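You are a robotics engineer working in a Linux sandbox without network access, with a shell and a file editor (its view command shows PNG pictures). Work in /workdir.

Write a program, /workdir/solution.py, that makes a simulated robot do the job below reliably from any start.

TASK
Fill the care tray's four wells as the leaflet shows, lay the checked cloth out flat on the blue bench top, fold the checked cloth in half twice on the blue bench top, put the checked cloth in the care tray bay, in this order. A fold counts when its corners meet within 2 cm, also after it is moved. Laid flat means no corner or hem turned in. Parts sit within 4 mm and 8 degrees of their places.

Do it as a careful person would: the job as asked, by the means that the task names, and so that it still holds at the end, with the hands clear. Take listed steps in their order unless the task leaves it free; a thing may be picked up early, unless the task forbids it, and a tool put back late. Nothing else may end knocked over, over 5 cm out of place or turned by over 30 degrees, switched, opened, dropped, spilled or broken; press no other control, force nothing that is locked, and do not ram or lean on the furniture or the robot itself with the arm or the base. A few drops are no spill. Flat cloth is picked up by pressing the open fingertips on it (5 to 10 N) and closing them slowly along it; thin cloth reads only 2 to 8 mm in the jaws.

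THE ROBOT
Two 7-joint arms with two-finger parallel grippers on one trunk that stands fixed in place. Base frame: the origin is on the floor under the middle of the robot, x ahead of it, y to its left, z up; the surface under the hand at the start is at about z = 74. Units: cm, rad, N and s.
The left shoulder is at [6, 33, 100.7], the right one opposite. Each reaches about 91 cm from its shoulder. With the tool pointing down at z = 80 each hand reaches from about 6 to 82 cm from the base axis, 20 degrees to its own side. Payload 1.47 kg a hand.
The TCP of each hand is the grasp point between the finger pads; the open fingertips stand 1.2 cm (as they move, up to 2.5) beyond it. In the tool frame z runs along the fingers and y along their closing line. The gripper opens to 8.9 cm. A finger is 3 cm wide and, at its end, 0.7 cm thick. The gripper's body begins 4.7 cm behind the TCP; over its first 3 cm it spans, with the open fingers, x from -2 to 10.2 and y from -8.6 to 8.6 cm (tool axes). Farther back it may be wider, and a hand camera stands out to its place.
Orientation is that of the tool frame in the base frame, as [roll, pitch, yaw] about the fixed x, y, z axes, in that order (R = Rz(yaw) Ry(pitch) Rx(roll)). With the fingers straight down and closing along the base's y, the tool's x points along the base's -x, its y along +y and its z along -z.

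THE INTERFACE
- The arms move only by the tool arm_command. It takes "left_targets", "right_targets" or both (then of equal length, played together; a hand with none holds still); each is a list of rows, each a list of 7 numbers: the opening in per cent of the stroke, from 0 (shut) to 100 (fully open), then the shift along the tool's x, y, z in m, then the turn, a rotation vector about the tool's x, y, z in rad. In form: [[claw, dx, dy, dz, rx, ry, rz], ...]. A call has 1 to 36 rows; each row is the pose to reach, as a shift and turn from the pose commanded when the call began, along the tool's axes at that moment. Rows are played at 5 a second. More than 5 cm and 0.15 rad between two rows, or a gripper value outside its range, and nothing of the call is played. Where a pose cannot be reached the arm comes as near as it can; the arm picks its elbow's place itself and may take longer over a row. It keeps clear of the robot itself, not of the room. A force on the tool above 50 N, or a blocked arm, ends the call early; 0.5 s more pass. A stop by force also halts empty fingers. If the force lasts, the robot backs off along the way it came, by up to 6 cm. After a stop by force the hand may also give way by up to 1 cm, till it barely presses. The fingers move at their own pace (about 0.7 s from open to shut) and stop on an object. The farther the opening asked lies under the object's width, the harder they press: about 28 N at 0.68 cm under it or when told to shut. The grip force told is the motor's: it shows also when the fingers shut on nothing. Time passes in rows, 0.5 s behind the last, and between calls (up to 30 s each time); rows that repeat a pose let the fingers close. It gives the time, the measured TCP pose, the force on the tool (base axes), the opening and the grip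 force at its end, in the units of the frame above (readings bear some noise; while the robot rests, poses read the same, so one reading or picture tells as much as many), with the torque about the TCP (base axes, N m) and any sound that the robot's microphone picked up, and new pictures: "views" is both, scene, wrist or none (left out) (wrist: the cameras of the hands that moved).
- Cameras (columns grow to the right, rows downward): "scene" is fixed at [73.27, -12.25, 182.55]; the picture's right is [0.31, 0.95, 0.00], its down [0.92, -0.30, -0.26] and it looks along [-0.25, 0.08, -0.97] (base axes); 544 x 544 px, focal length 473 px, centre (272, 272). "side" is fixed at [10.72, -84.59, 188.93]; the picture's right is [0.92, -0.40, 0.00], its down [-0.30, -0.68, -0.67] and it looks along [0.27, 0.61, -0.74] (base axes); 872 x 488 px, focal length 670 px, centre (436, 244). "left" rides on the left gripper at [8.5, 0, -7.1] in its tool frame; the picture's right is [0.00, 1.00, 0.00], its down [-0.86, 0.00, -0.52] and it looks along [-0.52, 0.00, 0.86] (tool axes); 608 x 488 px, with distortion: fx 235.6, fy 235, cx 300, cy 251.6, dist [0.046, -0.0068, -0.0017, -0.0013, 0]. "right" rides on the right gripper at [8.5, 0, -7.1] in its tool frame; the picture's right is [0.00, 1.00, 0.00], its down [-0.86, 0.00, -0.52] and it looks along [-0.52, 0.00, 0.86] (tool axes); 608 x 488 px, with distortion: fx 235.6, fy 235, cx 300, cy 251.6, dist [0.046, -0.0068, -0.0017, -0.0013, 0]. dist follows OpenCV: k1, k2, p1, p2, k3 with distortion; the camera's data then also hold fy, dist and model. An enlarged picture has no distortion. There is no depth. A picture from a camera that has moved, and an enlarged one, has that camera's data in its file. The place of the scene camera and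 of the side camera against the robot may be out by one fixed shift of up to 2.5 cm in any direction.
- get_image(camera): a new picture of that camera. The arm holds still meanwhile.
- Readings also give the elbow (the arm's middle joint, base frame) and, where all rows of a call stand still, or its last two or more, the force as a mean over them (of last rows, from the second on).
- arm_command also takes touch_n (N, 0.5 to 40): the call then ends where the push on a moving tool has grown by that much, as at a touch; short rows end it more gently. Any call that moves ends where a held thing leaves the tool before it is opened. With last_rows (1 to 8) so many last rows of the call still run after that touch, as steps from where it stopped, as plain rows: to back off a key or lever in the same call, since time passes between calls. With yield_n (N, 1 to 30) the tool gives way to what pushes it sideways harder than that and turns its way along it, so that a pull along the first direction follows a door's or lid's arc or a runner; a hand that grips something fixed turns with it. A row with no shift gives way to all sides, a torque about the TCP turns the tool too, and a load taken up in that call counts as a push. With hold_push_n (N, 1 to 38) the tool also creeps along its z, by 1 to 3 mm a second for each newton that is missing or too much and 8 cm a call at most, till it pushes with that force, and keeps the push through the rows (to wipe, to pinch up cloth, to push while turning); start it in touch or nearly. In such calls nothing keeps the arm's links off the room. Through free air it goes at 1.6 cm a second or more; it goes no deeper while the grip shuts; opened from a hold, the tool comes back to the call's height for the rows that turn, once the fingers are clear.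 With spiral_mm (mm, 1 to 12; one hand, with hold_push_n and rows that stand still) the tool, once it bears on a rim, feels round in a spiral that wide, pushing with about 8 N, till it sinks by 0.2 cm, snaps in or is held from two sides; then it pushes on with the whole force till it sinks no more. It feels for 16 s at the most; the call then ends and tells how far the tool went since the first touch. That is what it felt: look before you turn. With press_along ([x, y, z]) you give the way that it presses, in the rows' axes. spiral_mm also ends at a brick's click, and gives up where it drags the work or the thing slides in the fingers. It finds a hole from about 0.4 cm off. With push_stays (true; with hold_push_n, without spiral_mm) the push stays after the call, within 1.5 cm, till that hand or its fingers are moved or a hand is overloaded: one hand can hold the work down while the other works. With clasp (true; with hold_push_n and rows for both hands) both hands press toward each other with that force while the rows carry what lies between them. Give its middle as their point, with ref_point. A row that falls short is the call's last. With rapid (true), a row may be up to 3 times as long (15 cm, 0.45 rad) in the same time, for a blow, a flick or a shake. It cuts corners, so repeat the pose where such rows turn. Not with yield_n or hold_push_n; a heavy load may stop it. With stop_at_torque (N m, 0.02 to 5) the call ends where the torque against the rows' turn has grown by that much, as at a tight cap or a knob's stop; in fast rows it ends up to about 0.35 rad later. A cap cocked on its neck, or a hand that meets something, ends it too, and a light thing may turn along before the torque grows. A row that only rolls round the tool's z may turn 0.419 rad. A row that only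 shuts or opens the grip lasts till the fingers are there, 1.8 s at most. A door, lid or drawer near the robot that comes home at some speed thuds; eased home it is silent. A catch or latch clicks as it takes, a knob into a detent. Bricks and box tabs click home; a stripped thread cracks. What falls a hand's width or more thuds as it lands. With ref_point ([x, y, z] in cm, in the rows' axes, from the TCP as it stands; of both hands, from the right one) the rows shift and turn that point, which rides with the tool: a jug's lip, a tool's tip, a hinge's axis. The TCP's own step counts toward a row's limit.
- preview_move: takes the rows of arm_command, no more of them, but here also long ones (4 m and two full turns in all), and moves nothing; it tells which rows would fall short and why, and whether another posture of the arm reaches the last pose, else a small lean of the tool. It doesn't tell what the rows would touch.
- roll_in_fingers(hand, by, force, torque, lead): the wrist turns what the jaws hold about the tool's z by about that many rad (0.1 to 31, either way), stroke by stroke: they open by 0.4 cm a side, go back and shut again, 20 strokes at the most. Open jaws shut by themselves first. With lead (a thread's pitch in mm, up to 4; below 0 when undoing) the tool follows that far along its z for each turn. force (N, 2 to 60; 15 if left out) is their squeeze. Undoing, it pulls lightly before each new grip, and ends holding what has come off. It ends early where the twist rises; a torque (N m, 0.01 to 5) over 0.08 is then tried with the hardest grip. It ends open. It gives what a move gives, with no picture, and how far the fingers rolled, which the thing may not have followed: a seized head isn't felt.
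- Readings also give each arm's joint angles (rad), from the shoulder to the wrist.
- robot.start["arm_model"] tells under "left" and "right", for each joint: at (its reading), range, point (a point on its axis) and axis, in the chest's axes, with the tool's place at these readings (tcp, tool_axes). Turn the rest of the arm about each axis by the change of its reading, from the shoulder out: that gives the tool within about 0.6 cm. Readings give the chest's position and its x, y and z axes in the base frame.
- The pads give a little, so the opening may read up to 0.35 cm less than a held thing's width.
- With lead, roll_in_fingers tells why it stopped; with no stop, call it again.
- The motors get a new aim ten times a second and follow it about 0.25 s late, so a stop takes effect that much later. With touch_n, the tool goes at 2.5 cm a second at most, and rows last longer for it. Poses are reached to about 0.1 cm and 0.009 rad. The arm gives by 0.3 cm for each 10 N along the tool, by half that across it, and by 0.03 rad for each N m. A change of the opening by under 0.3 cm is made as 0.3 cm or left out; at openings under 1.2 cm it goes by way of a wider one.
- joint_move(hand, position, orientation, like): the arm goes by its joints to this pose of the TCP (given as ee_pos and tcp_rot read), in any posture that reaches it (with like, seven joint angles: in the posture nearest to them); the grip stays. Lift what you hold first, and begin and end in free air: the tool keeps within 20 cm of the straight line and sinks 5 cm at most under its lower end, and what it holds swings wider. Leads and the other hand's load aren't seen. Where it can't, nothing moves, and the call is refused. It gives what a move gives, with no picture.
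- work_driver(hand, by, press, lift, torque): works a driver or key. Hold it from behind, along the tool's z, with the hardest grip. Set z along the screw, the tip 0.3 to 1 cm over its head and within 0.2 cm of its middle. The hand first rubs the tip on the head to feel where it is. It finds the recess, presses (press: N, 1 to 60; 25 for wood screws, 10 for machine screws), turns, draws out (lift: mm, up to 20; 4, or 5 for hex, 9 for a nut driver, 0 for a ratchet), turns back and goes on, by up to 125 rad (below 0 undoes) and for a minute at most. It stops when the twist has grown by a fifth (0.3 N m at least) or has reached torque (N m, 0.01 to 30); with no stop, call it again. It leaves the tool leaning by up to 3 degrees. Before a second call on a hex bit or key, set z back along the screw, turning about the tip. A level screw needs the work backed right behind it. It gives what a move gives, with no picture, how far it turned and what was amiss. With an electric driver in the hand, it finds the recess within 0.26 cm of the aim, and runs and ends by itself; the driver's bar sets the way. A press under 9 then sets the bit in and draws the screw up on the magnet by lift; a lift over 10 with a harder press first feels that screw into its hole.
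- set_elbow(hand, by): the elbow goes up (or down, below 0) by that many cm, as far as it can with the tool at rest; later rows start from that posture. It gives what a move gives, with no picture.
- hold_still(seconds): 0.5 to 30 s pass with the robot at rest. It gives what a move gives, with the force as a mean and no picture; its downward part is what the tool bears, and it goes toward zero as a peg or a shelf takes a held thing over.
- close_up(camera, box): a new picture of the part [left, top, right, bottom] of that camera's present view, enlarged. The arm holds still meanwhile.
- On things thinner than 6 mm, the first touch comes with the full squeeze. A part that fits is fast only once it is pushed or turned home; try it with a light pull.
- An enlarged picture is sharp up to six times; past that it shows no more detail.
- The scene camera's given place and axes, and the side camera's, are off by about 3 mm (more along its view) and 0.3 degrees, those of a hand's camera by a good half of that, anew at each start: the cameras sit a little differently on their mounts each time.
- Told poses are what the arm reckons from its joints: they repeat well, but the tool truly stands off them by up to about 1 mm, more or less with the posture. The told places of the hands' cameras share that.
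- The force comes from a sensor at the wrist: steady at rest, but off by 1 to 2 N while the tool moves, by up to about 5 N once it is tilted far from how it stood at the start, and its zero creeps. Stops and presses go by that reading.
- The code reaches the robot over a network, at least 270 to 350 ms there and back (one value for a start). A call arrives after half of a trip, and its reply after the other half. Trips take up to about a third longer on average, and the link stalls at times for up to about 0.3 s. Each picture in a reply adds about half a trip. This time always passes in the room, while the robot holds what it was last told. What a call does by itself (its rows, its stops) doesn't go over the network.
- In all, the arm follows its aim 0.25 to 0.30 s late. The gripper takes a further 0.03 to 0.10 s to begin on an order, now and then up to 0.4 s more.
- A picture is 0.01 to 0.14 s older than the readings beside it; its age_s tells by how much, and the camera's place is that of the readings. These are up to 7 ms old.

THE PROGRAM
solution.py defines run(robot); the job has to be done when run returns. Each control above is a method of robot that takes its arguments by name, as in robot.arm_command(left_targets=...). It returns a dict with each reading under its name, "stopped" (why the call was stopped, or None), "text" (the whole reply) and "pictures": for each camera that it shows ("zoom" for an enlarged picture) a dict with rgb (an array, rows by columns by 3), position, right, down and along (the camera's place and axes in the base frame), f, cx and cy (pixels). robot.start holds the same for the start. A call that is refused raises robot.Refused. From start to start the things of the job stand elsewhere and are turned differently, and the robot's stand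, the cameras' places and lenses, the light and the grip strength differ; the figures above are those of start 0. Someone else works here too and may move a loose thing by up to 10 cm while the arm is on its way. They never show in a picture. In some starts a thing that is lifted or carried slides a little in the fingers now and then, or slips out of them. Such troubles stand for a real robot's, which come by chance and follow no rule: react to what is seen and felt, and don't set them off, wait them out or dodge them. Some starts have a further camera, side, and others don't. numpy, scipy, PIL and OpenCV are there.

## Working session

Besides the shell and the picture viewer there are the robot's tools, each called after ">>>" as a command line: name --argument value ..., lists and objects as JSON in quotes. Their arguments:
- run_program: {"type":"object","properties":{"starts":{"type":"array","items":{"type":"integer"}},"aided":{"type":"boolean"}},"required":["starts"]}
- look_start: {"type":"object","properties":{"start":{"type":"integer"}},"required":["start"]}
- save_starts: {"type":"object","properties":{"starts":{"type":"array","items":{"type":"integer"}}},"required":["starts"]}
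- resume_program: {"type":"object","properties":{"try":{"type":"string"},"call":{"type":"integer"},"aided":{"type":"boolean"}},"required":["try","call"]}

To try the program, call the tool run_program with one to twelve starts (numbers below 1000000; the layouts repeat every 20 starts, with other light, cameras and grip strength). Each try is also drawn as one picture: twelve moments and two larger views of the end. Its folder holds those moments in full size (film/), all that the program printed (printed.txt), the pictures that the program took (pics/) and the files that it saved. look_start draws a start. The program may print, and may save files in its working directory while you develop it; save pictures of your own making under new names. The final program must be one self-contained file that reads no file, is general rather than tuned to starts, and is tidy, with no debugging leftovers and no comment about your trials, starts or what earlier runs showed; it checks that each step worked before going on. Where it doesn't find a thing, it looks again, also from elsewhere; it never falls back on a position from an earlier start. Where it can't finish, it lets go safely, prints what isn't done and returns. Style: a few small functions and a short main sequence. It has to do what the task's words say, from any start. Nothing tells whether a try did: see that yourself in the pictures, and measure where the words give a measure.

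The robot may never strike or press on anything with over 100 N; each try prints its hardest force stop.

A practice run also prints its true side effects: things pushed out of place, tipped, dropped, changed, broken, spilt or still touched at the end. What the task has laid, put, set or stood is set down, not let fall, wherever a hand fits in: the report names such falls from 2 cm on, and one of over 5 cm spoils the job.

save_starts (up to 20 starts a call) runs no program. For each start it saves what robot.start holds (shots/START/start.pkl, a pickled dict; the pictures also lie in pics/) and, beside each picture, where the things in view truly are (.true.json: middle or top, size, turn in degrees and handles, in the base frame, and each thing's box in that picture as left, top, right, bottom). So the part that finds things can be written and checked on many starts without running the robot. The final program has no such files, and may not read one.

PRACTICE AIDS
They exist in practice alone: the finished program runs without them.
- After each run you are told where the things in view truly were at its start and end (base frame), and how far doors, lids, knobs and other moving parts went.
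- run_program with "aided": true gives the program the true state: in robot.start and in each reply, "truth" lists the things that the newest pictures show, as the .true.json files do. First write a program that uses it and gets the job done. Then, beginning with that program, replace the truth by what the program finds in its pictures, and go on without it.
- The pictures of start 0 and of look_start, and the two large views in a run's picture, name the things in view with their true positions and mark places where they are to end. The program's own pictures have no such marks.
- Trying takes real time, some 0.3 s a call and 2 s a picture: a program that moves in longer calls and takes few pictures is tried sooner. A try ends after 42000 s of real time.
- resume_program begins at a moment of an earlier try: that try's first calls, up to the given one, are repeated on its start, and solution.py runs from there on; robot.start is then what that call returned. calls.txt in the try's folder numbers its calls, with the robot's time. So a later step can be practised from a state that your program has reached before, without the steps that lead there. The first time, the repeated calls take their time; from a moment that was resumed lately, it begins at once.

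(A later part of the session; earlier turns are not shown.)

```bash
cd /workdir; ./final.sh; cmp solution.py final_135.py && echo identical; cat src/m0_head.py src/m7_fold.py src/m5_cloth.py
```

```text
undefined []
unused ['HIGH', 'run']
1610 solution.py
identical
"""Fill the care tray, spread the checked cloth, fold it twice and lay it in the tray's bay.

Lengths are in cm, angles in degrees, heights are counted from the bench top.
"""
from collections import namedtuple
from itertools import chain, combinations, islice, product

import cv2
import numpy as np
from scipy import ndimage, optimize, spatial, special
from scipy.spatial.transform import Rotation

DEBUG = True
BENCH_Z = 74.0
HANDS = ("left", "right")
SIDE = {"left": 1, "right": -1}
SHOULDER = {"left": np.array([6.0, 33.0, 100.7]), "right": np.array([6.0, -33.0, 100.7])}
FINGERTIP = 2.5      # how far the fingertips stand beyond the TCP
STROKE = 8.88        # the jaws' full opening
LENS = np.array([8.5, 0, -7.0])      # a hand's camera in the tool frame, and its axes
LENS_AXES = np.array([[0, 1, 0], [-0.856, 0, -0.517], [-0.517, 0, 0.856]])

TRAY = np.array([14.6, 11.55])       # half its length and width
RIM, WELL_FLOOR, BAY_FLOOR = 2.8, 1.4, 0.6
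BAY, BAY_HALF = np.array([-3.05, 0]), 10.75      # in the tray's frame, like the wells and the block they are in
BLOCK, BLOCK_HALF = np.array([11.2, 0]), np.array([3.4, 11.55])

# The parts in the leaflet's order. Body is the height of the widest stretch, hold that of the fingertips
# in a grasp; rounds are the circles (height, radius) that show from above, the uppermost first.
Part = namedtuple("Part", "name radius height body hold rounds well")
PARTS = (Part("flax oil bottle", 1.8, 9.9, 6.2, 3.6, ((9.8, 1.05), (6.0, 1.8)), (10.9, 8.25)),
         Part("wax tin", 2.5, 3.4, 3.4, 1.5, ((3.3, 2.47), (3.4, 1.9)), (10.9, 2.7)),
         Part("scouring salt jar", 1.95, 7.0, 7.0, 3.0, ((6.9, 1.9),), (10.9, -2.95)),
         Part("pot brush", 2.2, 7.1, 3.5, 1.6, ((6.5, 1.63), (3.5, 2.2)), (10.9, -8.15)))
BOTTLE, TIN, JAR, BRUSH = PARTS
PLAY = 0.1                           # between a part and the wall of its well


# ---------------------------------------------------------------- folding the cloth and putting it away

# The fingertips' course over the tray's left wall: how far to the left of the bay's middle, and how high.
INTO_THE_BAY = ((19, 7), (2, 7), (-4, 3.1), (-6.5, 1.9))
ATTEMPTS = 8         # how often the cloth is spread and folded at most


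def middle_lines(cloth):
    """The two lines that halve an oblong cloth, each by its ends, the shorter one first."""
    corners = cloth.oblong()[0]
    middles = (corners + np.roll(corners, 1, axis=0)) / 2
    return sorted((middles[::2], middles[1::2]), key=lambda ends: length(ends[0] - ends[1]))


def first_fold_plans(things, cloth):
    """The first fold is laid aslant, to leave both arms room at the short line of the second."""
    for (a, b), turn in product(middle_lines(cloth), (90, -90)):
        along = unit(b - a)
        pinches = (Pinch(xy, angle_of(along) + turn, 45) for xy in (a + 2 * along, b - 2 * along))
        yield from pair_plans(things, *pinches, FIRST_FOLD, (60, -60, 53, -53))


def second_fold_plans(things, cloth, crease_side):
    """The second fold is laid with its crease toward the robot."""
    hems, crease = sorted(middle_lines(cloth)[0], key=lambda xy: xy @ heading(crease_side))
    along = unit(crease - hems)
    for facing in angle_of(along) + np.array([90, -90]):
        pinches = Pinch(crease - 1.6 * along, facing, 55), Pinch(hems + 1.8 * along, facing, 55, 20 * along)
        yield from (plan for plan in pair_plans(things, *pinches, SECOND_FOLD, (15, 0, 30)) if heading(plan.direction)[0] < 0)


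def spread(rig, things):
    """Works on the cloth till it lies flat where it can be folded, and returns it."""
    spreader = Spreader()
    for _ in range(30):
        cloth = look_at_cloth(rig, things)
        if not spreader.smooth(rig, things, cloth):
            if cloth.lies_folded(0) and first_possible(rig, first_fold_plans(things, cloth)):
                return cloth
            spreader.lift(rig, things, cloth)
    raise Undone("the cloth does not lie flat")


def fold(rig, things, cloth, crease_side=None):
    """Lifts the cloth by its middle line, so that its halves hang together, and lays it down.
    Returns it and which way its new crease faces."""
    first = crease_side is None
    for _ in range(3):
        plan = first_possible(rig, first_fold_plans(things, cloth) if first else second_fold_plans(things, cloth, crease_side))
        if not plan:
            break
        done = relay(rig, things, plan)
        if DEBUG: say('FOLD%d' % (2 - first) + ('' if done else ' FAILED'), plan.direction); folded(rig, plan)
        cloth = look_at_cloth(rig, things)
        if done and cloth.lies_folded(1 if first else 2):
            return cloth, plan.direction
        if not cloth.lies_folded(0 if first else 1):
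            break
    raise Undone("the cloth is not folded")


def towing(course, ahead):
    """The spots that tow the folded cloth along a course of places and heights, the hand turning as the cloth does."""
    way, tail = [], course[0][:2] - 9 * ahead
    for a, b in zip(course, course[1:]):
        for point in np.linspace(a, b, int(length(b - a) / 2) + 2)[1:]:
            ahead = unit(point[:2] - tail)
            tail = point[:2] - 9 * ahead
            way.append(spot(point, point[2], angle_of(ahead) + 90, 0, -20 * ahead))
    return way


def tow(rig, things, cloth, crease_side):
    """Closes the right hand on the middle of the crease, with one finger beyond it, and draws the cloth over the wall
    into the bay, its layers lying on each other all the way. Returns which way the crease then faces."""
    crease, opposite = max((ends[::order] for ends in middle_lines(cloth) for order in (1, -1)),
                           key=lambda ends: ends[0] @ heading(crease_side))
    outward = unit(crease - opposite)
    crease = crease + outward * max((xy - crease) @ outward for xy in cloth.outline if abs(cross(xy - crease, outward)) < 2)
    bite, half = 3.1, 2.1
    grasp = reaching("right", spot(crease + (half - bite) * outward, 0.9, angle_of(outward) + 90, jaws(2 * half), -4 * outward), True)
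    course = [np.r_[crease - bite * outward, height] for height in (1, 4)]
    course += [np.r_[things.tray.place(BAY + (-0.3, aside)), height] for aside, height in INTO_THE_BAY]
    if not can_pinch(things, "right", grasp):
        raise Undone("the folded cloth cannot be taken")
    if rig.move({"right": [grasp + [0, 0, 15, 0, 0, 0, 0]]}) and pinch_up(rig, {"right": grasp}, 4, -half * outward, push=9):
        if not rig.move({"right": towing(course, outward)}, step=2.5):
            lower(rig, "right", 1.9)
        crease_side = rig.at("right")[3] - 90
        things.cloth = rig.at("right")[:2] - 6 * heading(crease_side)
        if DEBUG: info(rig, ['right'], 'stow'); say('TOW', rig.opening('right'))
    let_go(rig, ["right"], 30)
    return crease_side


def stow(rig, things, cloth, crease_side):
    """Takes the folded cloth to the bay. If the jaws do not get all its layers, these lie too loosely in each other."""
    for _ in range(3):
        park(rig, "left")
        survey(rig, things)
        crease_side = tow(rig, things, cloth, crease_side)
        before, cloth = cloth, look_at_cloth(rig, things)
        if DEBUG: say('FLAW %.2f' % cloth.corner_flaw(crease_side))
        if not cloth.lies_folded(2) or cloth.corner_flaw(crease_side) > 0.8:
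            break
        if things.tray.distance(cloth.outline, BAY, BAY_HALF).max() < 0.3:
            return
        if things.free_bench(cloth.outline).min() < -1 or length(cloth.centre - before.centre) < 2.5:
            break
    raise Undone("the cloth does not lie folded in the bay")


def put_cloth_away(rig, things):
    for attempt in range(ATTEMPTS):
        try:
            cloth = spread(rig, things)
            cloth, crease_side = fold(rig, things, cloth)
            cloth, crease_side = fold(rig, things, cloth, crease_side)
            if DEBUG: say('FLAW %.2f' % cloth.corner_flaw(crease_side))
            flaw = look_at_cloth(rig, things, beyond=16).corner_flaw(crease_side)
            if DEBUG: say('%.2f' % flaw, 'z', np.ptp(np.array(tr(rig)['own_corners'])[:, 2]).round(1))
            if flaw > 0.62 and attempt < ATTEMPTS - 1:
                raise Undone("the corners of the folded cloth do not meet")
            return stow(rig, things, cloth, crease_side)
        except Undone as undone:
            if DEBUG: say('UNDONE')
            if attempt == ATTEMPTS - 1:
                raise Trouble(undone)


# ---------------------------------------------------------------- the job

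def fill_tray(rig, things):
    for part in PARTS:
        if part not in things.placed:
            fill_well(rig, things, part)


def run(robot):
    rig, things = Rig(robot), Things()
    try:
        park(rig, "left")
        survey(rig, things)
        calibrate(rig, things)
        fill_tray(rig, things)
        if DEBUG: say('filled', _n[0], rig.now['t'])
        put_cloth_away(rig, things)
        things.placed = {part for part in PARTS if seated(rig, things, part)}
        if DEBUG: say('SEATED', len(things.placed))
        fill_tray(rig, things)
        print("Done: the wells are filled and the folded cloth lies in the bay.")
    except (Trouble, robot.Refused) as trouble:
        print("Not done:", trouble)
        if DEBUG: say('TROUBLE', trouble)
    for hand in HANDS:
        if rig.is_gripping(hand):
            lower(rig, hand, 1.5)
            let_go(rig, [hand], 80)
        park(rig, hand)


# ---------------------------------------------------------------- seeing the cloth

CLOTH = 33.4         # the length of a hem
CHECK = CLOTH / 12   # from one red check to the next
FIRST_CHECK = 0.85   # from two of the hems to the first red check; from the other two it is half a period more
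SCRAP = 0.05         # a patch under this share of the cloth is taken for something else
TRACE = 0.25         # between the points of an outline

# A place on a hem: the directions along the hem and into the cloth, the kinds (+1 or -1) of that hem and, at a
# corner, of the hem that runs inward, and how sure all this is.
Hold = namedtuple("Hold", "xy along inward kind side sure")


def cloth_mask(warm, green, light, glare, seen, on_tray, cell):
    """The cloth among the places seen. Its pale checks are told from worn paint by the edges round them."""
    seen = ndimage.binary_erosion(seen, iterations=3)
    unlike = warm - 0.15 * light - green
    bench = seen & (unlike < 0.08)
    if bench.any():
        unlike += np.where(glare, 4, 0.6) * np.maximum(light - np.percentile(light[bench], 97), 0) * (warm > 0.1)
    unlike_wood = np.minimum(0.87 - warm - 2.5 * green + 0.28 * np.minimum(light, 0), 0.8 * (light + warm / 2 - green / 3 + 1.35))
    unlike[on_tray] = np.minimum(unlike, unlike_wood)[on_tray]
    checked = seen & (disc_mean(seen & (green < -0.17) & (light > -2.2), 2.7, cell) > 0.005)
    marks = np.zeros(seen.shape, np.int32)
    marks[ndimage.binary_erosion(~checked | (unlike < 0.08), border_value=1)] = 1
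    marks[ndimage.binary_erosion(checked & (unlike > 0.33), iterations=2)] = 2
    tones = np.dstack([np.minimum(unlike, 0.45), 0.4 * light, 0 * light])
    cv2.watershed(np.clip(128 + 150 * tones, 0, 255).astype(np.uint8), marks)
    mask = largest(disc_mean(marks == 2, 0.3, cell) > 0.4)
    return ndimage.binary_fill_holes(disc_mean(disc_mean(mask, 1, cell) > 0.001, 1, cell) > 0.999)


class Cloth:
    """The cloth's outline and checks, as one picture shows them."""

    def __init__(self, view, places, tray, near_edge):
        height = 0.2 + BAY_FLOOR * (tray.distance(places) < 0)
        warm, green, light = (cv2.GaussianBlur(tint, (0, 0), 1) for tint in view.tints(places, height))
        colours = view.colours(places, height)
        seen = (colours.max(2) > 0) & (tray.distance(places, BLOCK, BLOCK_HALF) > 0) & (places[..., 0] > near_edge - 1.5)
        self.places, self.cell, self.eye = places, cell_of(places), view.eye
        self.red = (warm / 4 - green).astype(np.float32)
        mask = cloth_mask(warm, green, light, colours[..., 1] > 246, seen, tray.distance(places) < 1.5, self.cell)
        self.depth = ndimage.distance_transform_edt(mask) * self.cell
        self.share = mask.sum() * (self.cell / CLOTH) ** 2
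        if self.share > SCRAP:
            self.centre = places[mask].mean(0)
            rim = max(cv2.findContours(mask.astype(np.uint8), cv2.RETR_EXTERNAL, cv2.CHAIN_APPROX_NONE)[0], key=len)
            rim = ndimage.gaussian_filter1d(places[rim[:, 0, 1], rim[:, 0, 0]], 2, axis=0, mode="wrap")
            run = np.r_[0, np.cumsum(np.linalg.norm(np.diff(rim, axis=0), axis=1))]
            self.outline = np.c_[tuple(np.interp(np.arange(0, run[-1], TRACE), run, values) for values in rim.T)]

    def inside(self, xy, depth):
        """The nearest place that lies so deep within the outline."""
        places = self.places[self.depth >= min(depth, self.depth.max())]
        return places[np.argmin(np.linalg.norm(places - xy, axis=1))]

    def stretch(self, index, start, end):
        """The outline from so many cm past one of its points to so many."""
        steps = np.round(np.linspace(start, end, round(abs(end - start) / TRACE) + 1) / TRACE).astype(int)
        return self.outline.take(index + steps, axis=0, mode="wrap")

    def checks(self, origin, along, inward, ahead, deep):
        """The redness at a grid of distances along and inward from a place."""
        cells = (origin + ahead[..., None] * along + deep[..., None] * inward - self.places[0, 0]) / self.cell
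        return cv2.remap(self.red, cells[..., ::-1].astype(np.float32), None, cv2.INTER_LINEAR)

    def hem_match(self, origin, along, inward, depth):
        """Near +1 or -1 if the checks lie as they do beside a hem of that kind, else near 0."""
        ahead, deep = np.meshgrid(0.2 + np.arange(0, 2, 1 / 16) * CHECK, 0.2 + np.arange(0, depth, 1 / 16) * CHECK)
        red = self.checks(origin, along, inward, ahead, deep)
        return float(np.mean(red * np.cos(2 * np.pi * (deep - FIRST_CHECK) / CHECK)) / (0.42 * red.std() + 0.002))

    def tips(self, span=3):
        """The outline's sharp points: their index and the angle there."""
        before, after = (np.roll(self.outline, round(way * span / TRACE), axis=0) - self.outline for way in (1, -1))
        angles = np.degrees(np.arctan2(cross(after, before), (after * before).sum(1))) % 360
        sharp = (angles == ndimage.minimum_filter1d(angles, round(span / TRACE), mode="wrap")) & (angles < 135)
        return [(index, angles[index]) for index in np.flatnonzero(sharp)]

    def corner(self, index):
        """The two holds at a sharp point of the outline, one for each of its hems."""
        (a, first), (b, second) = (line_through(self.stretch(index, way * 0.75, way * 4)) for way in (1, -1))
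        xy = self.outline[index]
        if cross(first, second) > 0.5:
            xy = a + first * cross(b - a, second) / cross(first, second)
        one, other = self.hem_match(xy, first, second, 2), self.hem_match(xy, second, first, 2)
        sure = min(abs(one), abs(other), 1) * ramp(abs(first @ second), 0.6, 0.25) * ramp(length(xy - self.outline[index]), 1.4, 0.7)
        return (Hold(xy, first, second, np.sign(one), np.sign(other), sure),
                Hold(xy, second, first, np.sign(other), np.sign(one), sure))

    def hem_end(self, index, way, kind):
        """Follows a hem from a corner. The farthest hold on it, and how far along that is."""
        found = None, 0
        for run in np.arange(4, CLOTH - 3):
            middle, along = line_through(self.stretch(index, way * (run - CHECK), way * (run + CHECK)))
            inward = turned(along, 90 * way)
            match = kind * self.hem_match(middle - CHECK * along, along, inward, 1)
            if match > 0.6:
                found = Hold(middle, -along, inward, kind, 0, min(match, 1)), run
            elif run > found[1] + 4:
                break
        return found

    def oblong(self):
        """The corners of the four straight sides that fit the outline, and how far each is from the cloth."""
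        box = cv2.boxPoints(cv2.minAreaRect(self.outline.astype(np.float32))).astype(float)
        sides = []
        for a, b in zip(box, np.roll(box, -1, axis=0)):
            share, off = (self.outline - a) @ (b - a) / length(b - a) ** 2, np.abs(cross(self.outline - a, unit(b - a)))
            near = (np.abs(share - 0.5) < 0.42) & (off < 2.5)
            sides.append(line_through(self.outline[near]) if near.sum() > 20 else (a, unit(b - a)))
        corners = np.array([a + u * cross(b - a, v) / cross(u, v) for (a, u), (b, v) in zip(sides[-1:] + sides, sides)])
        return corners, np.linalg.norm(self.outline[:, None] - corners, axis=2).min(0)

    def bluntness(self):
        """For each corner of the oblong: above 0 if the cloth is turned in there, so that it falls short and has no point."""
        corners, gaps = self.oblong()
        nearest = np.linalg.norm(self.outline[:, None] - corners, axis=2).argmin(0)
        points = [(self.stretch(index, -2, 2)[[0, -1]].mean(0) - self.outline[index]) @ unit(corners.mean(0) - corner)
                  for index, corner in zip(nearest, corners)]
        return gaps - points + 0.12

    def farthest(self, direction):
        """The point of the outline that lies farthest in a direction."""
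        return special.softmax(10 * self.outline @ direction) @ self.outline

    def corner_heights(self, other):
        """How high the tip stands at each corner of the oblong, by how far it shifts in another picture."""
        moved = (self.eye - other.eye)[:2]
        shifts = np.array([(other.farthest(outward) - self.farthest(outward)) @ unit(moved)
                           for outward in map(unit, self.oblong()[0] - self.centre)])
        return (shifts - np.sort(shifts)[1]) * self.eye[2] / max(length(moved), 5)

    def has_size(self, times, leeway=1.0):
        """Whether the outline is as long and as wide as that of the cloth folded in half so many times."""
        corners, gaps = self.oblong()
        opposite = np.linalg.norm(corners - np.roll(corners, 1, axis=0), axis=1).reshape(2, 2)
        excess = opposite[:, np.argsort(opposite.sum(0))] - CLOTH / np.array([(1, 1), (2, 1), (2, 2)][times])
        if times == 0:
            return self.share > 0.97 and excess.min() > -1.1 and excess.mean(0).min() > -0.6 and gaps.max() < 4.2
        return (self.share * 2 ** times > 1 - 0.08 * leeway and -1.3 * leeway < excess.min()
                and excess.max() < (1.1 + 0.3 * times) * leeway and gaps.max() < 1.8 * leeway)

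    def evenness(self):
        """How evenly the checks run on over the whole top layer, both ways; a pleat breaks their beat."""
        places, red = self.places[self.depth > 1.2], self.red[self.depth > 1.2]
        red = (red - red.mean()) / red.std()
        return min(max(abs(np.mean(red * np.exp(2j * np.pi * places @ heading(angle_of(side) + slant) / CHECK)))
                       for slant in range(-6, 7)) for side in np.diff(self.oblong()[0][:3], axis=0))

    def corner_flaw(self, crease_side):
        """How much the checks in the corners away from the crease differ from those one period farther in,
        as they do where the top layer falls short of the others or curls up."""
        corners, flaws = self.oblong()[0], []
        ahead, deep = np.meshgrid(*[np.arange(0.5, 3, 0.1)] * 2)
        for i in np.argsort(corners @ heading(crease_side))[:2]:
            sides = unit(corners[i - 1] - corners[i]), unit(corners[i - 3] - corners[i])
            outer, inner = (self.checks(corners[i], *sides, ahead + shift, deep + shift) for shift in (0, CHECK))
            flaws.append(np.abs(outer - inner)[ahead + deep < 3.45].mean())
        return max(flaws) / self.red[self.depth > 1].std()

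    def lies_folded(self, times):
        """Whether the cloth lies folded in half so many times; for none, whether it lies flat."""
        return self.has_size(times) and (self.bluntness().max() < 0 if times == 0 else times == 1 or self.evenness() > 0.31)


def cross(a, b):
    return a[..., 0] * b[..., 1] - a[..., 1] * b[..., 0]


def line_through(points):
    """The middle of some points, and the direction in which they run."""
    middle = points.mean(0)
    along = np.linalg.svd(points - middle)[2][0]
    return middle, along * np.sign(along @ (points[-1] - points[0]) + 1e-9)
```

```bash
cd /workdir; cat src/m6_spread.py
```

```text
# ---------------------------------------------------------------- lifting and laying the cloth

PARKED = {"left": spot((30, 52), 25, 40, 45), "right": spot((38, -42), 25, -15, 45)}

# Where a hand pinches, which way from there is to lead when the cloth is laid, and the jaws' opening. A hand that takes
# the foot of a sloping ridge leans up the slope; as the ridge is levelled, it draws back and stays lower than the other.
Pinch = namedtuple("Pinch", "xy facing opening slope", defaults=[np.zeros(2)])

# A hand's way leads over the cloth, onto it, up, over to the laying's course, out to the full width and along it.
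Plan = namedtuple("Plan", "merit ways middle direction laying")
OVER, ONTO, UP, HIGH, ACROSS, TAUT, READY = range(7)
RIDGE = 7.5          # how high a pinch is lifted straight up
PLY = 0.117          # what each thickness of cloth adds to the jaws' opening

# A manner of laying held cloth down. The course is that of the fingertips: how far ahead of the laid cloth's
# middle, how high, and how far the wrist leads. The cover is the bench that it takes: how far ahead and to each side.
# The pace is the way gone in one row, and the jaws let go by opening to so many per cent.
Laying = namedtuple("Laying", "course cover pace release")
BY_TIP = Laying(((-23, 47, 0), (-23, 45, 0), (22, 3, 0), (24, 0.6, 0)), ((-26, 8), (0, 17), (27, 3)), 2, 45)
SPREADING = ((-23.5, 36, 0), (-23.5, 32, 0), (-10.5, 24, 0), (10.5, 4, 0), (13.5, 3, 0), (13.5, 0.4, 0))
BY_EDGE = Laying(SPREADING, ((-17, 15), (0, 22), (17, 17)), 2, 45)
BY_HEM = Laying(SPREADING, ((-22, 17), (0, 20), (17, 17)), 2, 45)
FIRST_FOLD = Laying(((-15, 20, 0), (-15, 17, 0), (-7, 12.5, 10), (4, 2.3, 25), (7, 1.3, 25)), ((-11, 17), (9, 17)), 2, 30)
SECOND_FOLD = Laying(((-15, 20, 15), (-15, 17, 15), (-7, 8, 20), (4, 2.2, 25), (8, 1.5, 25)), ((-15, 10), (10, 10)), 14, 30)


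def park(rig, hand):
    if length(rig.at(hand)[:3] - PARKED[hand][:3]) > 3:
        rise(rig, hand, 18)
        rig.swing(hand, PARKED[hand]) or rig.move({hand: [PARKED[hand]]})


def look_at_cloth(rig, things, beyond=0):
    """The cloth as seen from above, or from so much farther out. The search begins where it is expected."""
    for centre in (things.cloth, *CLOTH_LOOKOUTS):
        for _ in range(3):
            hand, other = HANDS[::-1] if length(centre - SHOULDER["right"][:2]) < 78 else HANDS
            park(rig, other)
            rise(rig, hand, 18)
            outward, tilt = bearing(hand, centre), np.clip(length(centre - SHOULDER[hand][:2]) - 12, 15, 31)
            rig.swing(hand, vantage(centre + (beyond + 0.8 * (20 - tilt)) * heading(outward), 35, outward, 100, tilt))
            view = snapshot(rig, hand, centre, 32)
            things.note_bench(view, centre)
            cloth = Cloth(view, grid(centre, 32, 0.1), things.tray, things.near_edge)
            if cloth.share <= SCRAP:
                break
            things.cloth = cloth.centre
            if length(cloth.centre - centre) < 7:
                if DEBUG: show(rig, cloth, things)
                return cloth
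            centre = cloth.centre
    raise Trouble("the cloth is not to be seen")


def winding(hand, way):
    """How far the wrist winds up along a way whose yaws run on without a jump."""
    turns = np.array([s[3] - bearing(hand, s) for s in way])
    return np.abs(turns - turns[0] + wrap(turns[0])).max()


def room_along(things, hand, way):
    return min(things.room(hand_points(reaching(hand, s))) for s in way)


def best_way_round(things, hand, way, liking, settled=None):
    """The half turn, if any, that keeps a wrist from its stop and gives the hand most room, as far as its way is settled."""
    def merit(turn):
        turned_way = way + [0, 0, 0, turn, 0, 0, 0]
        room = room_along(things, hand, turned_way[:settled])
        return min(room - 1, 0, (160 - winding(hand, turned_way)) / 4) - liking * turn / 180 - winding(hand, turned_way) / 1000

    turn = max((0, 180), key=merit)
    return turn, merit(turn)


def home_of(things):
    """The middle of the part of the bench where both hands work best."""
    return np.array([max(48, things.near_edge + 20), max(things.tray.centre[1] + 42, 4)])


def best_middle(things, laying, courses, direction):
    """Where to lay the cloth for the most room and reach to spare, and a merit for that place."""
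    home = home_of(things)
    middles = grid(home, 18, 1.5).reshape(-1, 2)
    cover = turned([(ahead, way * side) for ahead, side in laying.cover for way in (-1, 1)], direction)
    margins = [things.free_bench(middles[:, None] + cover).min(1) - 1]
    for hand, course in courses.items():
        for s in [*course[1:], *np.linspace(course[-3], course[-1], 4)[1:3]]:
            leaning = s.copy()
            leaning[5:] += (15 if s[2] < 5 else 30 - length(s[5:])) * heading(bearing(hand, s[:2] + home))
            margins.append(0.6 * reach_left(hand, leaning, middles))
            if s[2] < 25:
                margins.append(things.room(hand_points(s) + np.c_[middles, np.zeros(len(middles))][:, None]) - 1)
        margins.append(0.6 * (41.5 - reach_left(hand, course[-1], middles)) + 1.5)
        if laying is FIRST_FOLD:
            next_pinch = 7 * heading(direction) * SIDE[hand] * np.sign(heading(direction)[1])
            margins.append(0.6 * reach_left(hand, spot(next_pinch, 0.5, 0, 0), middles) - 0.5)
    upright = np.min([reach_left(hand, course[-1], middles) for hand, course in courses.items()], axis=0)
    merits = np.minimum(np.min(margins, axis=0), 1.5) + 0.25 * np.minimum(upright, 1) - 0.05 * np.linalg.norm(middles - home, axis=1)
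    return middles[np.argmax(merits)], merits.max()


def can_pinch(things, hand, s):
    return (reach_left(hand, s)[0] > 0 and things.room(hand_points(s)) > 0
            and s[0] > things.near_edge + 1.5 and s[1] < things.left_edge - 1.5)


def hands_clear(ways):
    """Whether two hands keep clear of each other at each spot of their ways."""
    return len(ways) == 1 or all(spatial.distance.cdist(hand_points(a), hand_points(b)).min() > 1.2
                                 for a, b in zip(*ways.values()))


def plans(things, pinches, laying, facing, directions, merit=0, width=None):
    """Plans to pinch the cloth and lay it with its facing side toward each of some directions."""
    centre = np.mean([pinch.xy for pinch in pinches.values()], axis=0)
    span = np.ptp([pinch.xy @ heading(facing + 90) for pinch in pinches.values()])
    width = span if width is None else width
    height = min(laying.course[0][1], 20 if span else np.inf)
    for rank, direction in enumerate(directions):
        ways, worth = {}, merit - 0.15 * rank
        for hand, (xy, own, opening, slope) in pinches.items():
            side = np.sign(round((xy - centre) @ heading(facing + 90)))
            yaw, aside = facing + 90 * side, side * max(14 - span / 2, 0) * heading(facing + 90)
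            first, lower_by = yaw + wrap(own - facing), 0.06 * length(slope)
            way = [spot(xy + aside, 16, first, opening), spot(xy + 0.07 * slope, 0.5, first, opening, slope),
                   spot(xy, RIDGE - lower_by, first, 0), spot(xy, height - lower_by, yaw, 0)]
            for apart, (ahead, high, lead) in [(min(span, width), laying.course[0])] + [(width, p) for p in laying.course]:
                way.append(spot(home_of(things) + turned((ahead, side * apart / 2), direction), max(high - lower_by, min(high, 0.8)),
                                yaw + wrap(direction - facing), 0, -lead * heading(direction)))
            way = np.array(way)
            turn, ease = best_way_round(things, hand, way[ONTO:], 0.4 * abs(side) + 9 * (0 < span < 24), settled=1)
            way[:, 3] += turn
            way[ONTO] = reaching(hand, way[ONTO], level=True)
            way[ACROSS:, :2] -= home_of(things)
            ways[hand], worth = way, worth + ease - 0.1 * length(way[ONTO, 5:] - slope)
        middle, room = best_middle(things, laying, {hand: way[TAUT:] for hand, way in ways.items()}, direction)
        for way in ways.values():
            way[ACROSS:, :2] += middle
        if room > -4 and hands_clear(ways) and all(
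                can_pinch(things, hand, way[ONTO]) and winding(hand, way) < 170 for hand, way in ways.items()):
            yield Plan(worth + room, ways, middle, direction, laying)


def pair_plans(things, a, b, laying, slants, merit=0, width=None):
    """Plans for two pinches, with either hand at the first. They lay the cloth at each of some slants
    from the course that has the hands side by side."""
    for hands in (HANDS, HANDS[::-1]):
        pinches = dict(zip(hands, (a, b)))
        pair = angle_of(pinches["left"].xy - pinches["right"].xy)
        awkward = abs(wrap(pair - 90 - np.mean([bearing(hand, pinch.xy) for hand, pinch in pinches.items()])))
        across = 1 if wrap(pair - angle_of(heading(a.facing) + heading(b.facing))) > 0 else -1
        if awkward < 105:
            yield from plans(things, pinches, laying, pair - 90 * across,
                             90 - 90 * across + np.array(slants), merit - (awkward / 80) ** 2, width)


def first_possible(rig, choices):
    """The best of some plans that the arms can follow, with an idle hand out of the way, or None."""
    ranked = sorted(choices, key=lambda plan: -plan.merit)
    for plan in islice((plan for plan in ranked if hands_clear(rig.paths(plan.ways, 4, 12))), 8):
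        for hand in set(HANDS) - set(plan.ways):
            park(rig, hand)
        if rig.can_move(plan.ways):
            if DEBUG: print('  plan merit %.1f' % plan.merit, plan.middle.round(), plan.direction, {h: np.round(w[[1, 4, -1]][:, [0, 1, 3]]).tolist() for h, w in plan.ways.items()})
            return plan
    return None


def holding(rig, hands, plies=1):
    return all(rig.opening(hand) > (plies - 0.5) * PLY for hand in hands)


def closing(rig, spots, drift):
    """For each hand, the spots in which its fingers close along the bench while it drifts by so much."""
    return {hand: [spot(s[:2] + np.array(drift) * (1 - grip / s[4]), rig.at(hand)[2], s[3], grip, s[5:])
                   for grip in [s[4]] * 5 + list(np.arange(s[4] - 7, 14, -7)) + [0] * 4] for hand, s in spots.items()}


def unpinch(rig, spots, drift=(0, 0)):
    """Opens the fingers while they press on the cloth, which smooths their pleats out again."""
    rig.play({hand: path[:2:-1] for hand, path in closing(rig, spots, drift).items()}, hold_push_n=4)
    rig.move({hand: [rig.shifted(hand, up=4)] for hand in spots}, step=2)


def pinch_up(rig, spots, plies=1, drift=(0, 0), push=6):
    """Presses the open fingertips on the cloth and closes them along it. True if each hand then holds enough."""
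    if not rig.move({hand: [s + [0, 0, 3, 0, 0, 0, 0]] for hand, s in spots.items()}):
        return False
    rig.move({hand: [s] for hand, s in spots.items()}, step=0.5, touch_n=5)
    rig.play(closing(rig, spots, drift), hold_push_n=push)
    rig.move({hand: [rig.shifted(hand, up=0.3)] for hand in spots}, rest=2)
    if DEBUG: info(rig, spots, 'pinch')
    if holding(rig, spots, plies):
        return True
    unpinch(rig, spots, drift)
    return False


def pinch_doubled(rig, spots):
    """Pinches a doubled cloth at its crease and lifts that. Both layers then rise in a ridge that runs to the open side,
    between the fingers of the other hand, which close on it. A ridge that they do not get is smoothed out again."""
    (first, crease), (second, hems) = spots.items()
    if not (rig.move({hand: [s + [0, 0, 6, 0, 0, 0, 0]] for hand, s in spots.items()})
            and pinch_up(rig, {first: crease}, plies=3)):
        return False
    shutting = [spot(hems[:2], 1.2, hems[3], grip, hems[5:]) for grip in (hems[4], 30, 0, 0, 0)]
    for heights in ((3, RIDGE), (RIDGE, RIDGE + 1.5)):
        lifting = [spot(crease[:2], height, crease[3], 0, crease[5:]) for height in heights]
        if rig.move({first: lifting, second: shutting[:1] * 2}, step=1.2) and holding(rig, [first]):
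            rig.play({second: shutting})
            if DEBUG: info(rig, spots, 'doubled')
            if holding(rig, [second], plies=4.5) and not holding(rig, [second], plies=9):
                return True
    rig.move({hand: [spot(s[:2], 0.5, s[3], 0, s[5:])] for hand, s in spots.items()}, step=0.5, touch_n=5)
    unpinch(rig, spots)
    return False


def lower(rig, hand, height):
    rig.move({hand: [rig.shifted(hand, up=height - rig.at(hand)[2])]}, step=0.5, touch_n=5)


def let_go(rig, hands, opening=45):
    rig.move({hand: [rig.shifted(hand, grip=opening)] for hand in hands}, rest=1)
    rig.move({hand: [rig.shifted(hand, -8 * rig.pose(hand)[1][:2, 2], 8)] for hand in hands}, step=2)


def put_down(rig, ways):
    """Lays whatever still hangs from the hands on the bench, along the rest of their ways if they can."""
    if any(holding(rig, [hand]) for hand in ways):
        stage = READY if rig.at(next(iter(ways)))[2] > 15 else -2
        if not any(rig.move({hand: way[first:] for hand, way in ways.items()}, step=2) for first in (stage, -2)):
            for hand in ways:
                lower(rig, hand, 1.5)
    let_go(rig, ways)


def relay(rig, things, plan):
    """Pinches the cloth, lifts it and lays it down. True if all went as planned."""
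    ways = plan.ways

    def follow(first, last, **options):
        return rig.move({hand: way[first:last] for hand, way in ways.items()}, **options) and holding(rig, ways)

    follow(OVER, ONTO)
    take = pinch_doubled if plan.laying is SECOND_FOLD else pinch_up
    if not take(rig, {hand: way[ONTO] for hand, way in ways.items()}):
        let_go(rig, ways)
        return False
    things.cloth = plan.middle
    done = follow(UP, TAUT, step=2.5)
    if done and all(length(way[TAUT] - way[ACROSS]) > 0.2 for way in ways.values()):
        if not follow(TAUT, READY, step=0.4, touch_n=4):
            for hand, way in ways.items():
                way[TAUT:, :2] += rig.at(hand)[:2] - way[TAUT, :2] + 0.7 * unit(way[ACROSS, :2] - way[TAUT, :2])
    done = done and follow(READY, READY + 1, step=3, rest=3)
    if DEBUG: cc(rig, 'hang'); info(rig, ways)
    done = done and follow(READY + 1, None, step=plan.laying.pace, rest=1, rapid=plan.laying.pace > 5)
    if done:
        let_go(rig, ways, plan.laying.release)
    else:
        put_down(rig, ways)
    return done


# ---------------------------------------------------------------- spreading the cloth

SQUARE_ON = (0, 15, -15, 30, -30)
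MENDS = 2            # how often a tucked corner is worked on before the cloth is turned over
BITES = (1.1, 2.6, 1.8)      # how much of a curled tip is taken, one after the other while it still stands up

# The fingertips' course with a curled tip: how far in from where they took it, and how high.
UNCURLING = ((1.4, 3.5), (9, 10), (17, 7), (18, 1.5), (18, 1.5), (17, 7), (9, 10), (3, 6), (0.2, 2.2))

# Two holds on one hem, and the length of hem between them.
Hem = namedtuple("Hem", "merit a b run")


def hems_of(cloth):
    """The hems that run between two corners, or from one corner as far as they can be followed."""
    corners = [(index, cloth.corner(index)) for index, _ in cloth.tips()]
    corners = [(index, holds) for index, holds in corners if holds[0].sure > 0.55]
    for a, b in combinations([hold for _, holds in corners for hold in holds], 2):
        join = unit(b.xy - a.xy)
        fit = min(a.along @ join, -b.along @ join)
        if a.kind == b.kind and a.side != b.side and fit > 0 and 20 < length(b.xy - a.xy) < CLOTH + 1.5:
            same_face = cross(a.along, a.inward) * cross(b.along, b.inward) < 0
            yield Hem(1 + a.sure + b.sure + fit - 2 * (not same_face), a, b, CLOTH - 0.2)
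    for index, holds in corners:
        for way, hold in zip((1, -1), holds):
            end, run = cloth.hem_end(index, way, hold.kind)
            if end and length(end.xy - hold.xy) > 17:
                yield Hem(hold.sure + run / CLOTH, hold, end, run)


def hem_plans(things, cloth, hem, turn_over=False):
    """Plans to lift the cloth by a hem. Where corners may lie on each other, a deeper pinch takes the upper one."""
    inset = 5 if hem.b.side and cloth.share < 0.58 else 1.7
    pinches = (Pinch(hold.xy + 3.2 * hold.inward + inset * abs(hold.side) * hold.along,
                     angle_of(hold.inward if turn_over else -hold.inward), 45) for hold in (hem.a, hem.b))
    return pair_plans(things, *pinches, BY_HEM, SQUARE_ON, hem.merit, hem.run - inset * (1 + abs(hem.b.side)))


def edge_plans(things, cloth):
    """Plans to lift the cloth by the ends of a long side of its outline, so that all other folds fall open."""
    hull = cv2.approxPolyDP(cv2.convexHull(cloth.outline.astype(np.float32)), 2, True)[:, 0]
    for a, b in zip(hull, np.roll(hull, 1, axis=0)):
        ends = [cloth.inside(end, 2.5) for end in (a, b)]
        span, outward = length(ends[0] - ends[1]), angle_of(ends[0] - ends[1]) + 90
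        outward += 180 * (heading(outward) @ (a + b - 2 * cloth.centre) < 0)
        if 16 < span < 40:
            yield from pair_plans(things, *(Pinch(end, outward, 45) for end in ends), BY_EDGE, SQUARE_ON[:3],
                                  -abs(span - 27) / 5, min(span + 10, 38))


def tip_pinches(cloth, inset):
    """Places to lift the cloth by one hand, the best first: true corners, other sharp points, its middle."""
    pinches = [(-9, Pinch(cloth.inside(cloth.centre, 4), facing, 50)) for facing in (0, 90)]
    for index, angle in cloth.tips():
        xy, sure = cloth.outline[index], cloth.corner(index)[0].sure
        inward = unit(cloth.stretch(index, -4, 4).mean(0) - xy)
        pinches.append((2 * ramp(sure, 0.5, 0.9) - angle / 100 - 0.02 * xy[0], Pinch(xy + inset * inward, angle_of(-inward), 50)))
    return [pinch for _, pinch in sorted(pinches, key=lambda pair: -pair[0])]


def tip_plans(things, cloth, layered):
    """Plans to lift the cloth by one hand. Where layers end together, a deeper pinch takes the upper one."""
    for pinch in tip_pinches(cloth, 5.5 if layered else 3.3):
        yield chain(*(plans(things, {hand: pinch}, BY_TIP, pinch.facing, (90, 70, 110, 270, 250, 290)) for hand in HANDS))


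def wipe(rig, things, ends, outward, distance):
    """Strokes two corners outward and draws the cloth their way, which pulls its curls and pleats flat.
    The stroke is as long as there is room for. False if there is none."""
    ends = ends[np.argsort(-ends[:, 1])]
    wider = 0.4 + np.clip((CLOTH - length(ends[0] - ends[1])) / 2 - 0.2, 0, 2)
    for stroke in np.arange(distance, 1, -1):
        ways = {}
        for hand, corner, other in zip(HANDS, ends, ends[::-1]):
            along = unit(other - corner)
            way = np.array([spot(corner - back * outward + aside * along, height, angle_of(-along), 0) for back, aside, height
                            in ((3.5, 3.5, 14), (3.5, 3.5, 0.7), (1.2, 1.5, 0.5), (1.2 - stroke, 1.5 - wider, 0.5))])
            way[:, 3] += best_way_round(things, hand, way, 0.4)[0]
            ways[hand] = way
        if (things.free_bench(ends + (stroke - 1.2) * outward).min() > -0.5 and hands_clear(rig.paths(ways, 4, 12))
                and all(room_along(things, hand, way) > 0.3 for hand, way in ways.items())):
            break
    else:
        return False
    if rig.move({hand: way[:2] for hand, way in ways.items()}):
        rig.move({hand: way[2:3] for hand, way in ways.items()}, step=0.7)
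        rig.play({hand: [reaching(hand, way[2] + share * (way[3] - way[2]))
                         for share in (0, 0, 0, 0.15, 0.3, 0.5, 0.7, 0.85, 1, 1)] for hand, way in ways.items()}, hold_push_n=4)
        if DEBUG: info(rig, ways, 'wipe'); say('WIPE', stroke)
    rig.move({hand: [rig.shifted(hand, up=8)] for hand in ways}, step=3)
    return True


def mending_ways(things, hand, corner, inward, gap):
    """Ways to lift a corner by its diagonal, set it down farther out and stroke it back in, each with another bite."""
    deep = 2 * max(gap - 1.3, 0)
    for bite, slant in ((4.6, 0), (5.3, 15), (4.2, -20)):
        way = np.array([spot(corner + (bite + deep - out) * inward, height, angle_of(-inward) + slant, grip) for out, height, grip in (
            (0, 14, 45), (0, 0.5, 45), (0, 2.5 + deep, 0), (1.5 + deep, 2.5 + deep, 0), (1.5, 0.3, 0), (-0.3, 0.3, 45))])
        way[:, 3] += best_way_round(things, hand, way, 0)[0]
        way[1:] = [reaching(hand, s, level=True) for s in way[1:]]
        if all(can_pinch(things, hand, s) for s in way[1:]):
            yield way


def handiest(xy):
    """The hands, first the one that works better at a place."""
    return sorted(HANDS, key=lambda hand: length(xy - SHOULDER[hand][:2] - 30 * heading(0)))


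def mend(rig, things, corner, inward, gap):
    """Rolls out the tip of a corner that is tucked under by a gap. False if there is no room for that."""
    hand, other = handiest(corner)
    ways = list(mending_ways(things, hand, corner, inward, gap))
    if not ways:
        return False
    park(rig, other)
    for way, push in zip(ways, (6, 9, 9)):
        if rig.move({hand: way[:1]}) and pinch_up(rig, {hand: way[1]}, push=push):
            rig.move({hand: way[2:5]}, step=1)
            unpinch(rig, {hand: way[5]}, -1.8 * inward)
            break
    let_go(rig, [hand])
    return True


def uncurl(rig, things, corner, inward, bite):
    """Takes a corner that curls up by its tip and lays it over and back. That bends the tip the other way,
    so that it will not turn in under a fold. False if there is no room for that."""
    hand, other = handiest(corner)
    way = np.array([spot(corner + (bite + inset) * inward, height, angle_of(inward) + 90, 0)
                    for inset, height in ((0, 14), (0, 0.5), (0, 0.5), *UNCURLING)])
    way[:2, 4] = jaws(2 * bite + 1)
    way[:, 3] += best_way_round(things, hand, way, 0)[0]
    if room_along(things, hand, way) < 0.3 or length(reaching(hand, way[1])[5:]) > 15:
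        return False
    park(rig, other)
    if rig.move({hand: way[:3]}, rest=3) and holding(rig, [hand]):
        if DEBUG: say('UNCURL')
        rig.move({hand: way[3:]}, step=1.5)
    let_go(rig, [hand], 20)
    return True


class Spreader:
    """Opens the cloth out step by step, and remembers what the last steps did."""

    def __init__(self):
        self.wipes, self.missed, self.held = [], [], []
        self.widest, self.stuck, self.mends, self.bites = 0, 0, 0, BITES

    def is_new(self, plan):
        """False for a plan that pinches where pinches have just failed, or where the cloth was last held in vain.
        A fold that stayed in a wide open cloth also stays when that is held by the opposite side."""
        pinches = [way[ONTO, :2] for way in plan.ways.values()]
        if self.stuck and self.widest > 0.65 and len(pinches) == len(self.held) == 2:
            if abs(unit(np.subtract(*pinches)) @ unit(np.subtract(*self.held))) > 0.7:
                return False
        tried = [(places, 3) for places in self.missed] + [(self.held, 10)] * (self.stuck > 0 or len(self.held) == 1)
        return not any(spatial.distance.cdist(pinches, places).min(1).max() < reach
                       for places, reach in tried if len(places) == len(pinches))

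    def smooth(self, rig, things, cloth):
        """Wipes, mends or uncurls a cloth that is nearly flat. False if nothing of this is due."""
        corners, gaps = cloth.oblong()
        while self.wipes and cloth.share > 0.86:
            direction, distance = self.wipes.pop(0)
            ends = np.argsort(corners @ heading(direction))[2:]
            if gaps[ends].max() > 2.6:
                break
            if wipe(rig, things, corners[ends], unit(corners[ends].mean(0) - corners.mean(0)), distance):
                return True
        self.wipes = []
        worst = np.argmax(cloth.bluntness())
        inward = unit(corners.mean(0) - corners[worst])
        if (self.mends < MENDS and cloth.has_size(0) and not cloth.lies_folded(0)
                and mend(rig, things, corners[worst], inward, gaps[worst])):
            if DEBUG: say('MEND', gaps[worst].round(1))
            away = 180 * (inward[0] < 0)
            self.mends, self.wipes, self.bites = self.mends + 1, [(away, 4), (away + 180, 2)], BITES
            return True
        if not (self.bites and cloth.lies_folded(0)):
            return False
        bite, *self.bites = self.bites
        heights = cloth.corner_heights(look_at_cloth(rig, things, beyond=-14))
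        if DEBUG: tips(rig, corners, heights)
        return any([uncurl(rig, things, corner, unit(cloth.centre - corner), bite) for corner in corners[heights > 0.6]])

    def choices(self, things, cloth, turn_over):
        """Groups of plans, the best first: by two hands while that opens the cloth wider, else by one."""
        hems = sorted(hems_of(cloth), key=lambda hem: -hem.merit)
        if turn_over:
            tuck = cloth.oblong()[0][np.argmax(cloth.bluntness())]
            yield from (hem_plans(things, cloth, hem, turn_over) for hem in hems
                        if min(length(hem.a.xy - tuck), length(hem.b.xy - tuck)) > 10)
        if self.stuck < 3:
            yield from (hem_plans(things, cloth, hem) for hem in hems)
            yield edge_plans(things, cloth)
        yield from tip_plans(things, cloth, layered=len(self.held) == 1 or cloth.has_size(2, leeway=3))

    def lift(self, rig, things, cloth):
        """Lifts the cloth and lays it down once; upside down if a small tuck will not come out."""
        if not self.missed:
            self.stuck = 0 if cloth.share > self.widest + 0.04 else self.stuck + 1
            self.widest = max(self.widest, cloth.share)
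        turn_over = cloth.share > 0.93 and (self.stuck > 0 or self.mends == MENDS)
        if turn_over:
            self.widest, self.stuck = 0, 0
        for choices in self.choices(things, cloth, turn_over):
            plan = first_possible(rig, filter(self.is_new, choices))
            if plan:
                done = relay(rig, things, plan)
                if DEBUG: say(('TIP' if len(plan.ways) == 1 else ('FLIP' if turn_over else 'HEM') if plan.laying is BY_HEM else 'EDGE') + ('' if done else ' FAILED'), plan.direction)
                self.widest, self.mends, self.bites = self.widest * (plan.laying is not BY_TIP), 0, BITES
                if done:
                    self.wipes = [(plan.direction + 180, 6), (plan.direction, 2)] * (plan.laying is not BY_TIP)
                    self.held = [way[-1, :2] for way in plan.ways.values()]
                self.missed = [] if done else self.missed[-2:] + [[way[ONTO, :2] for way in plan.ways.values()]]
                return
        if DEBUG: say('NOPLAN')
        self.missed, self.held, self.stuck = [], [], 0
        survey(rig, things)
```

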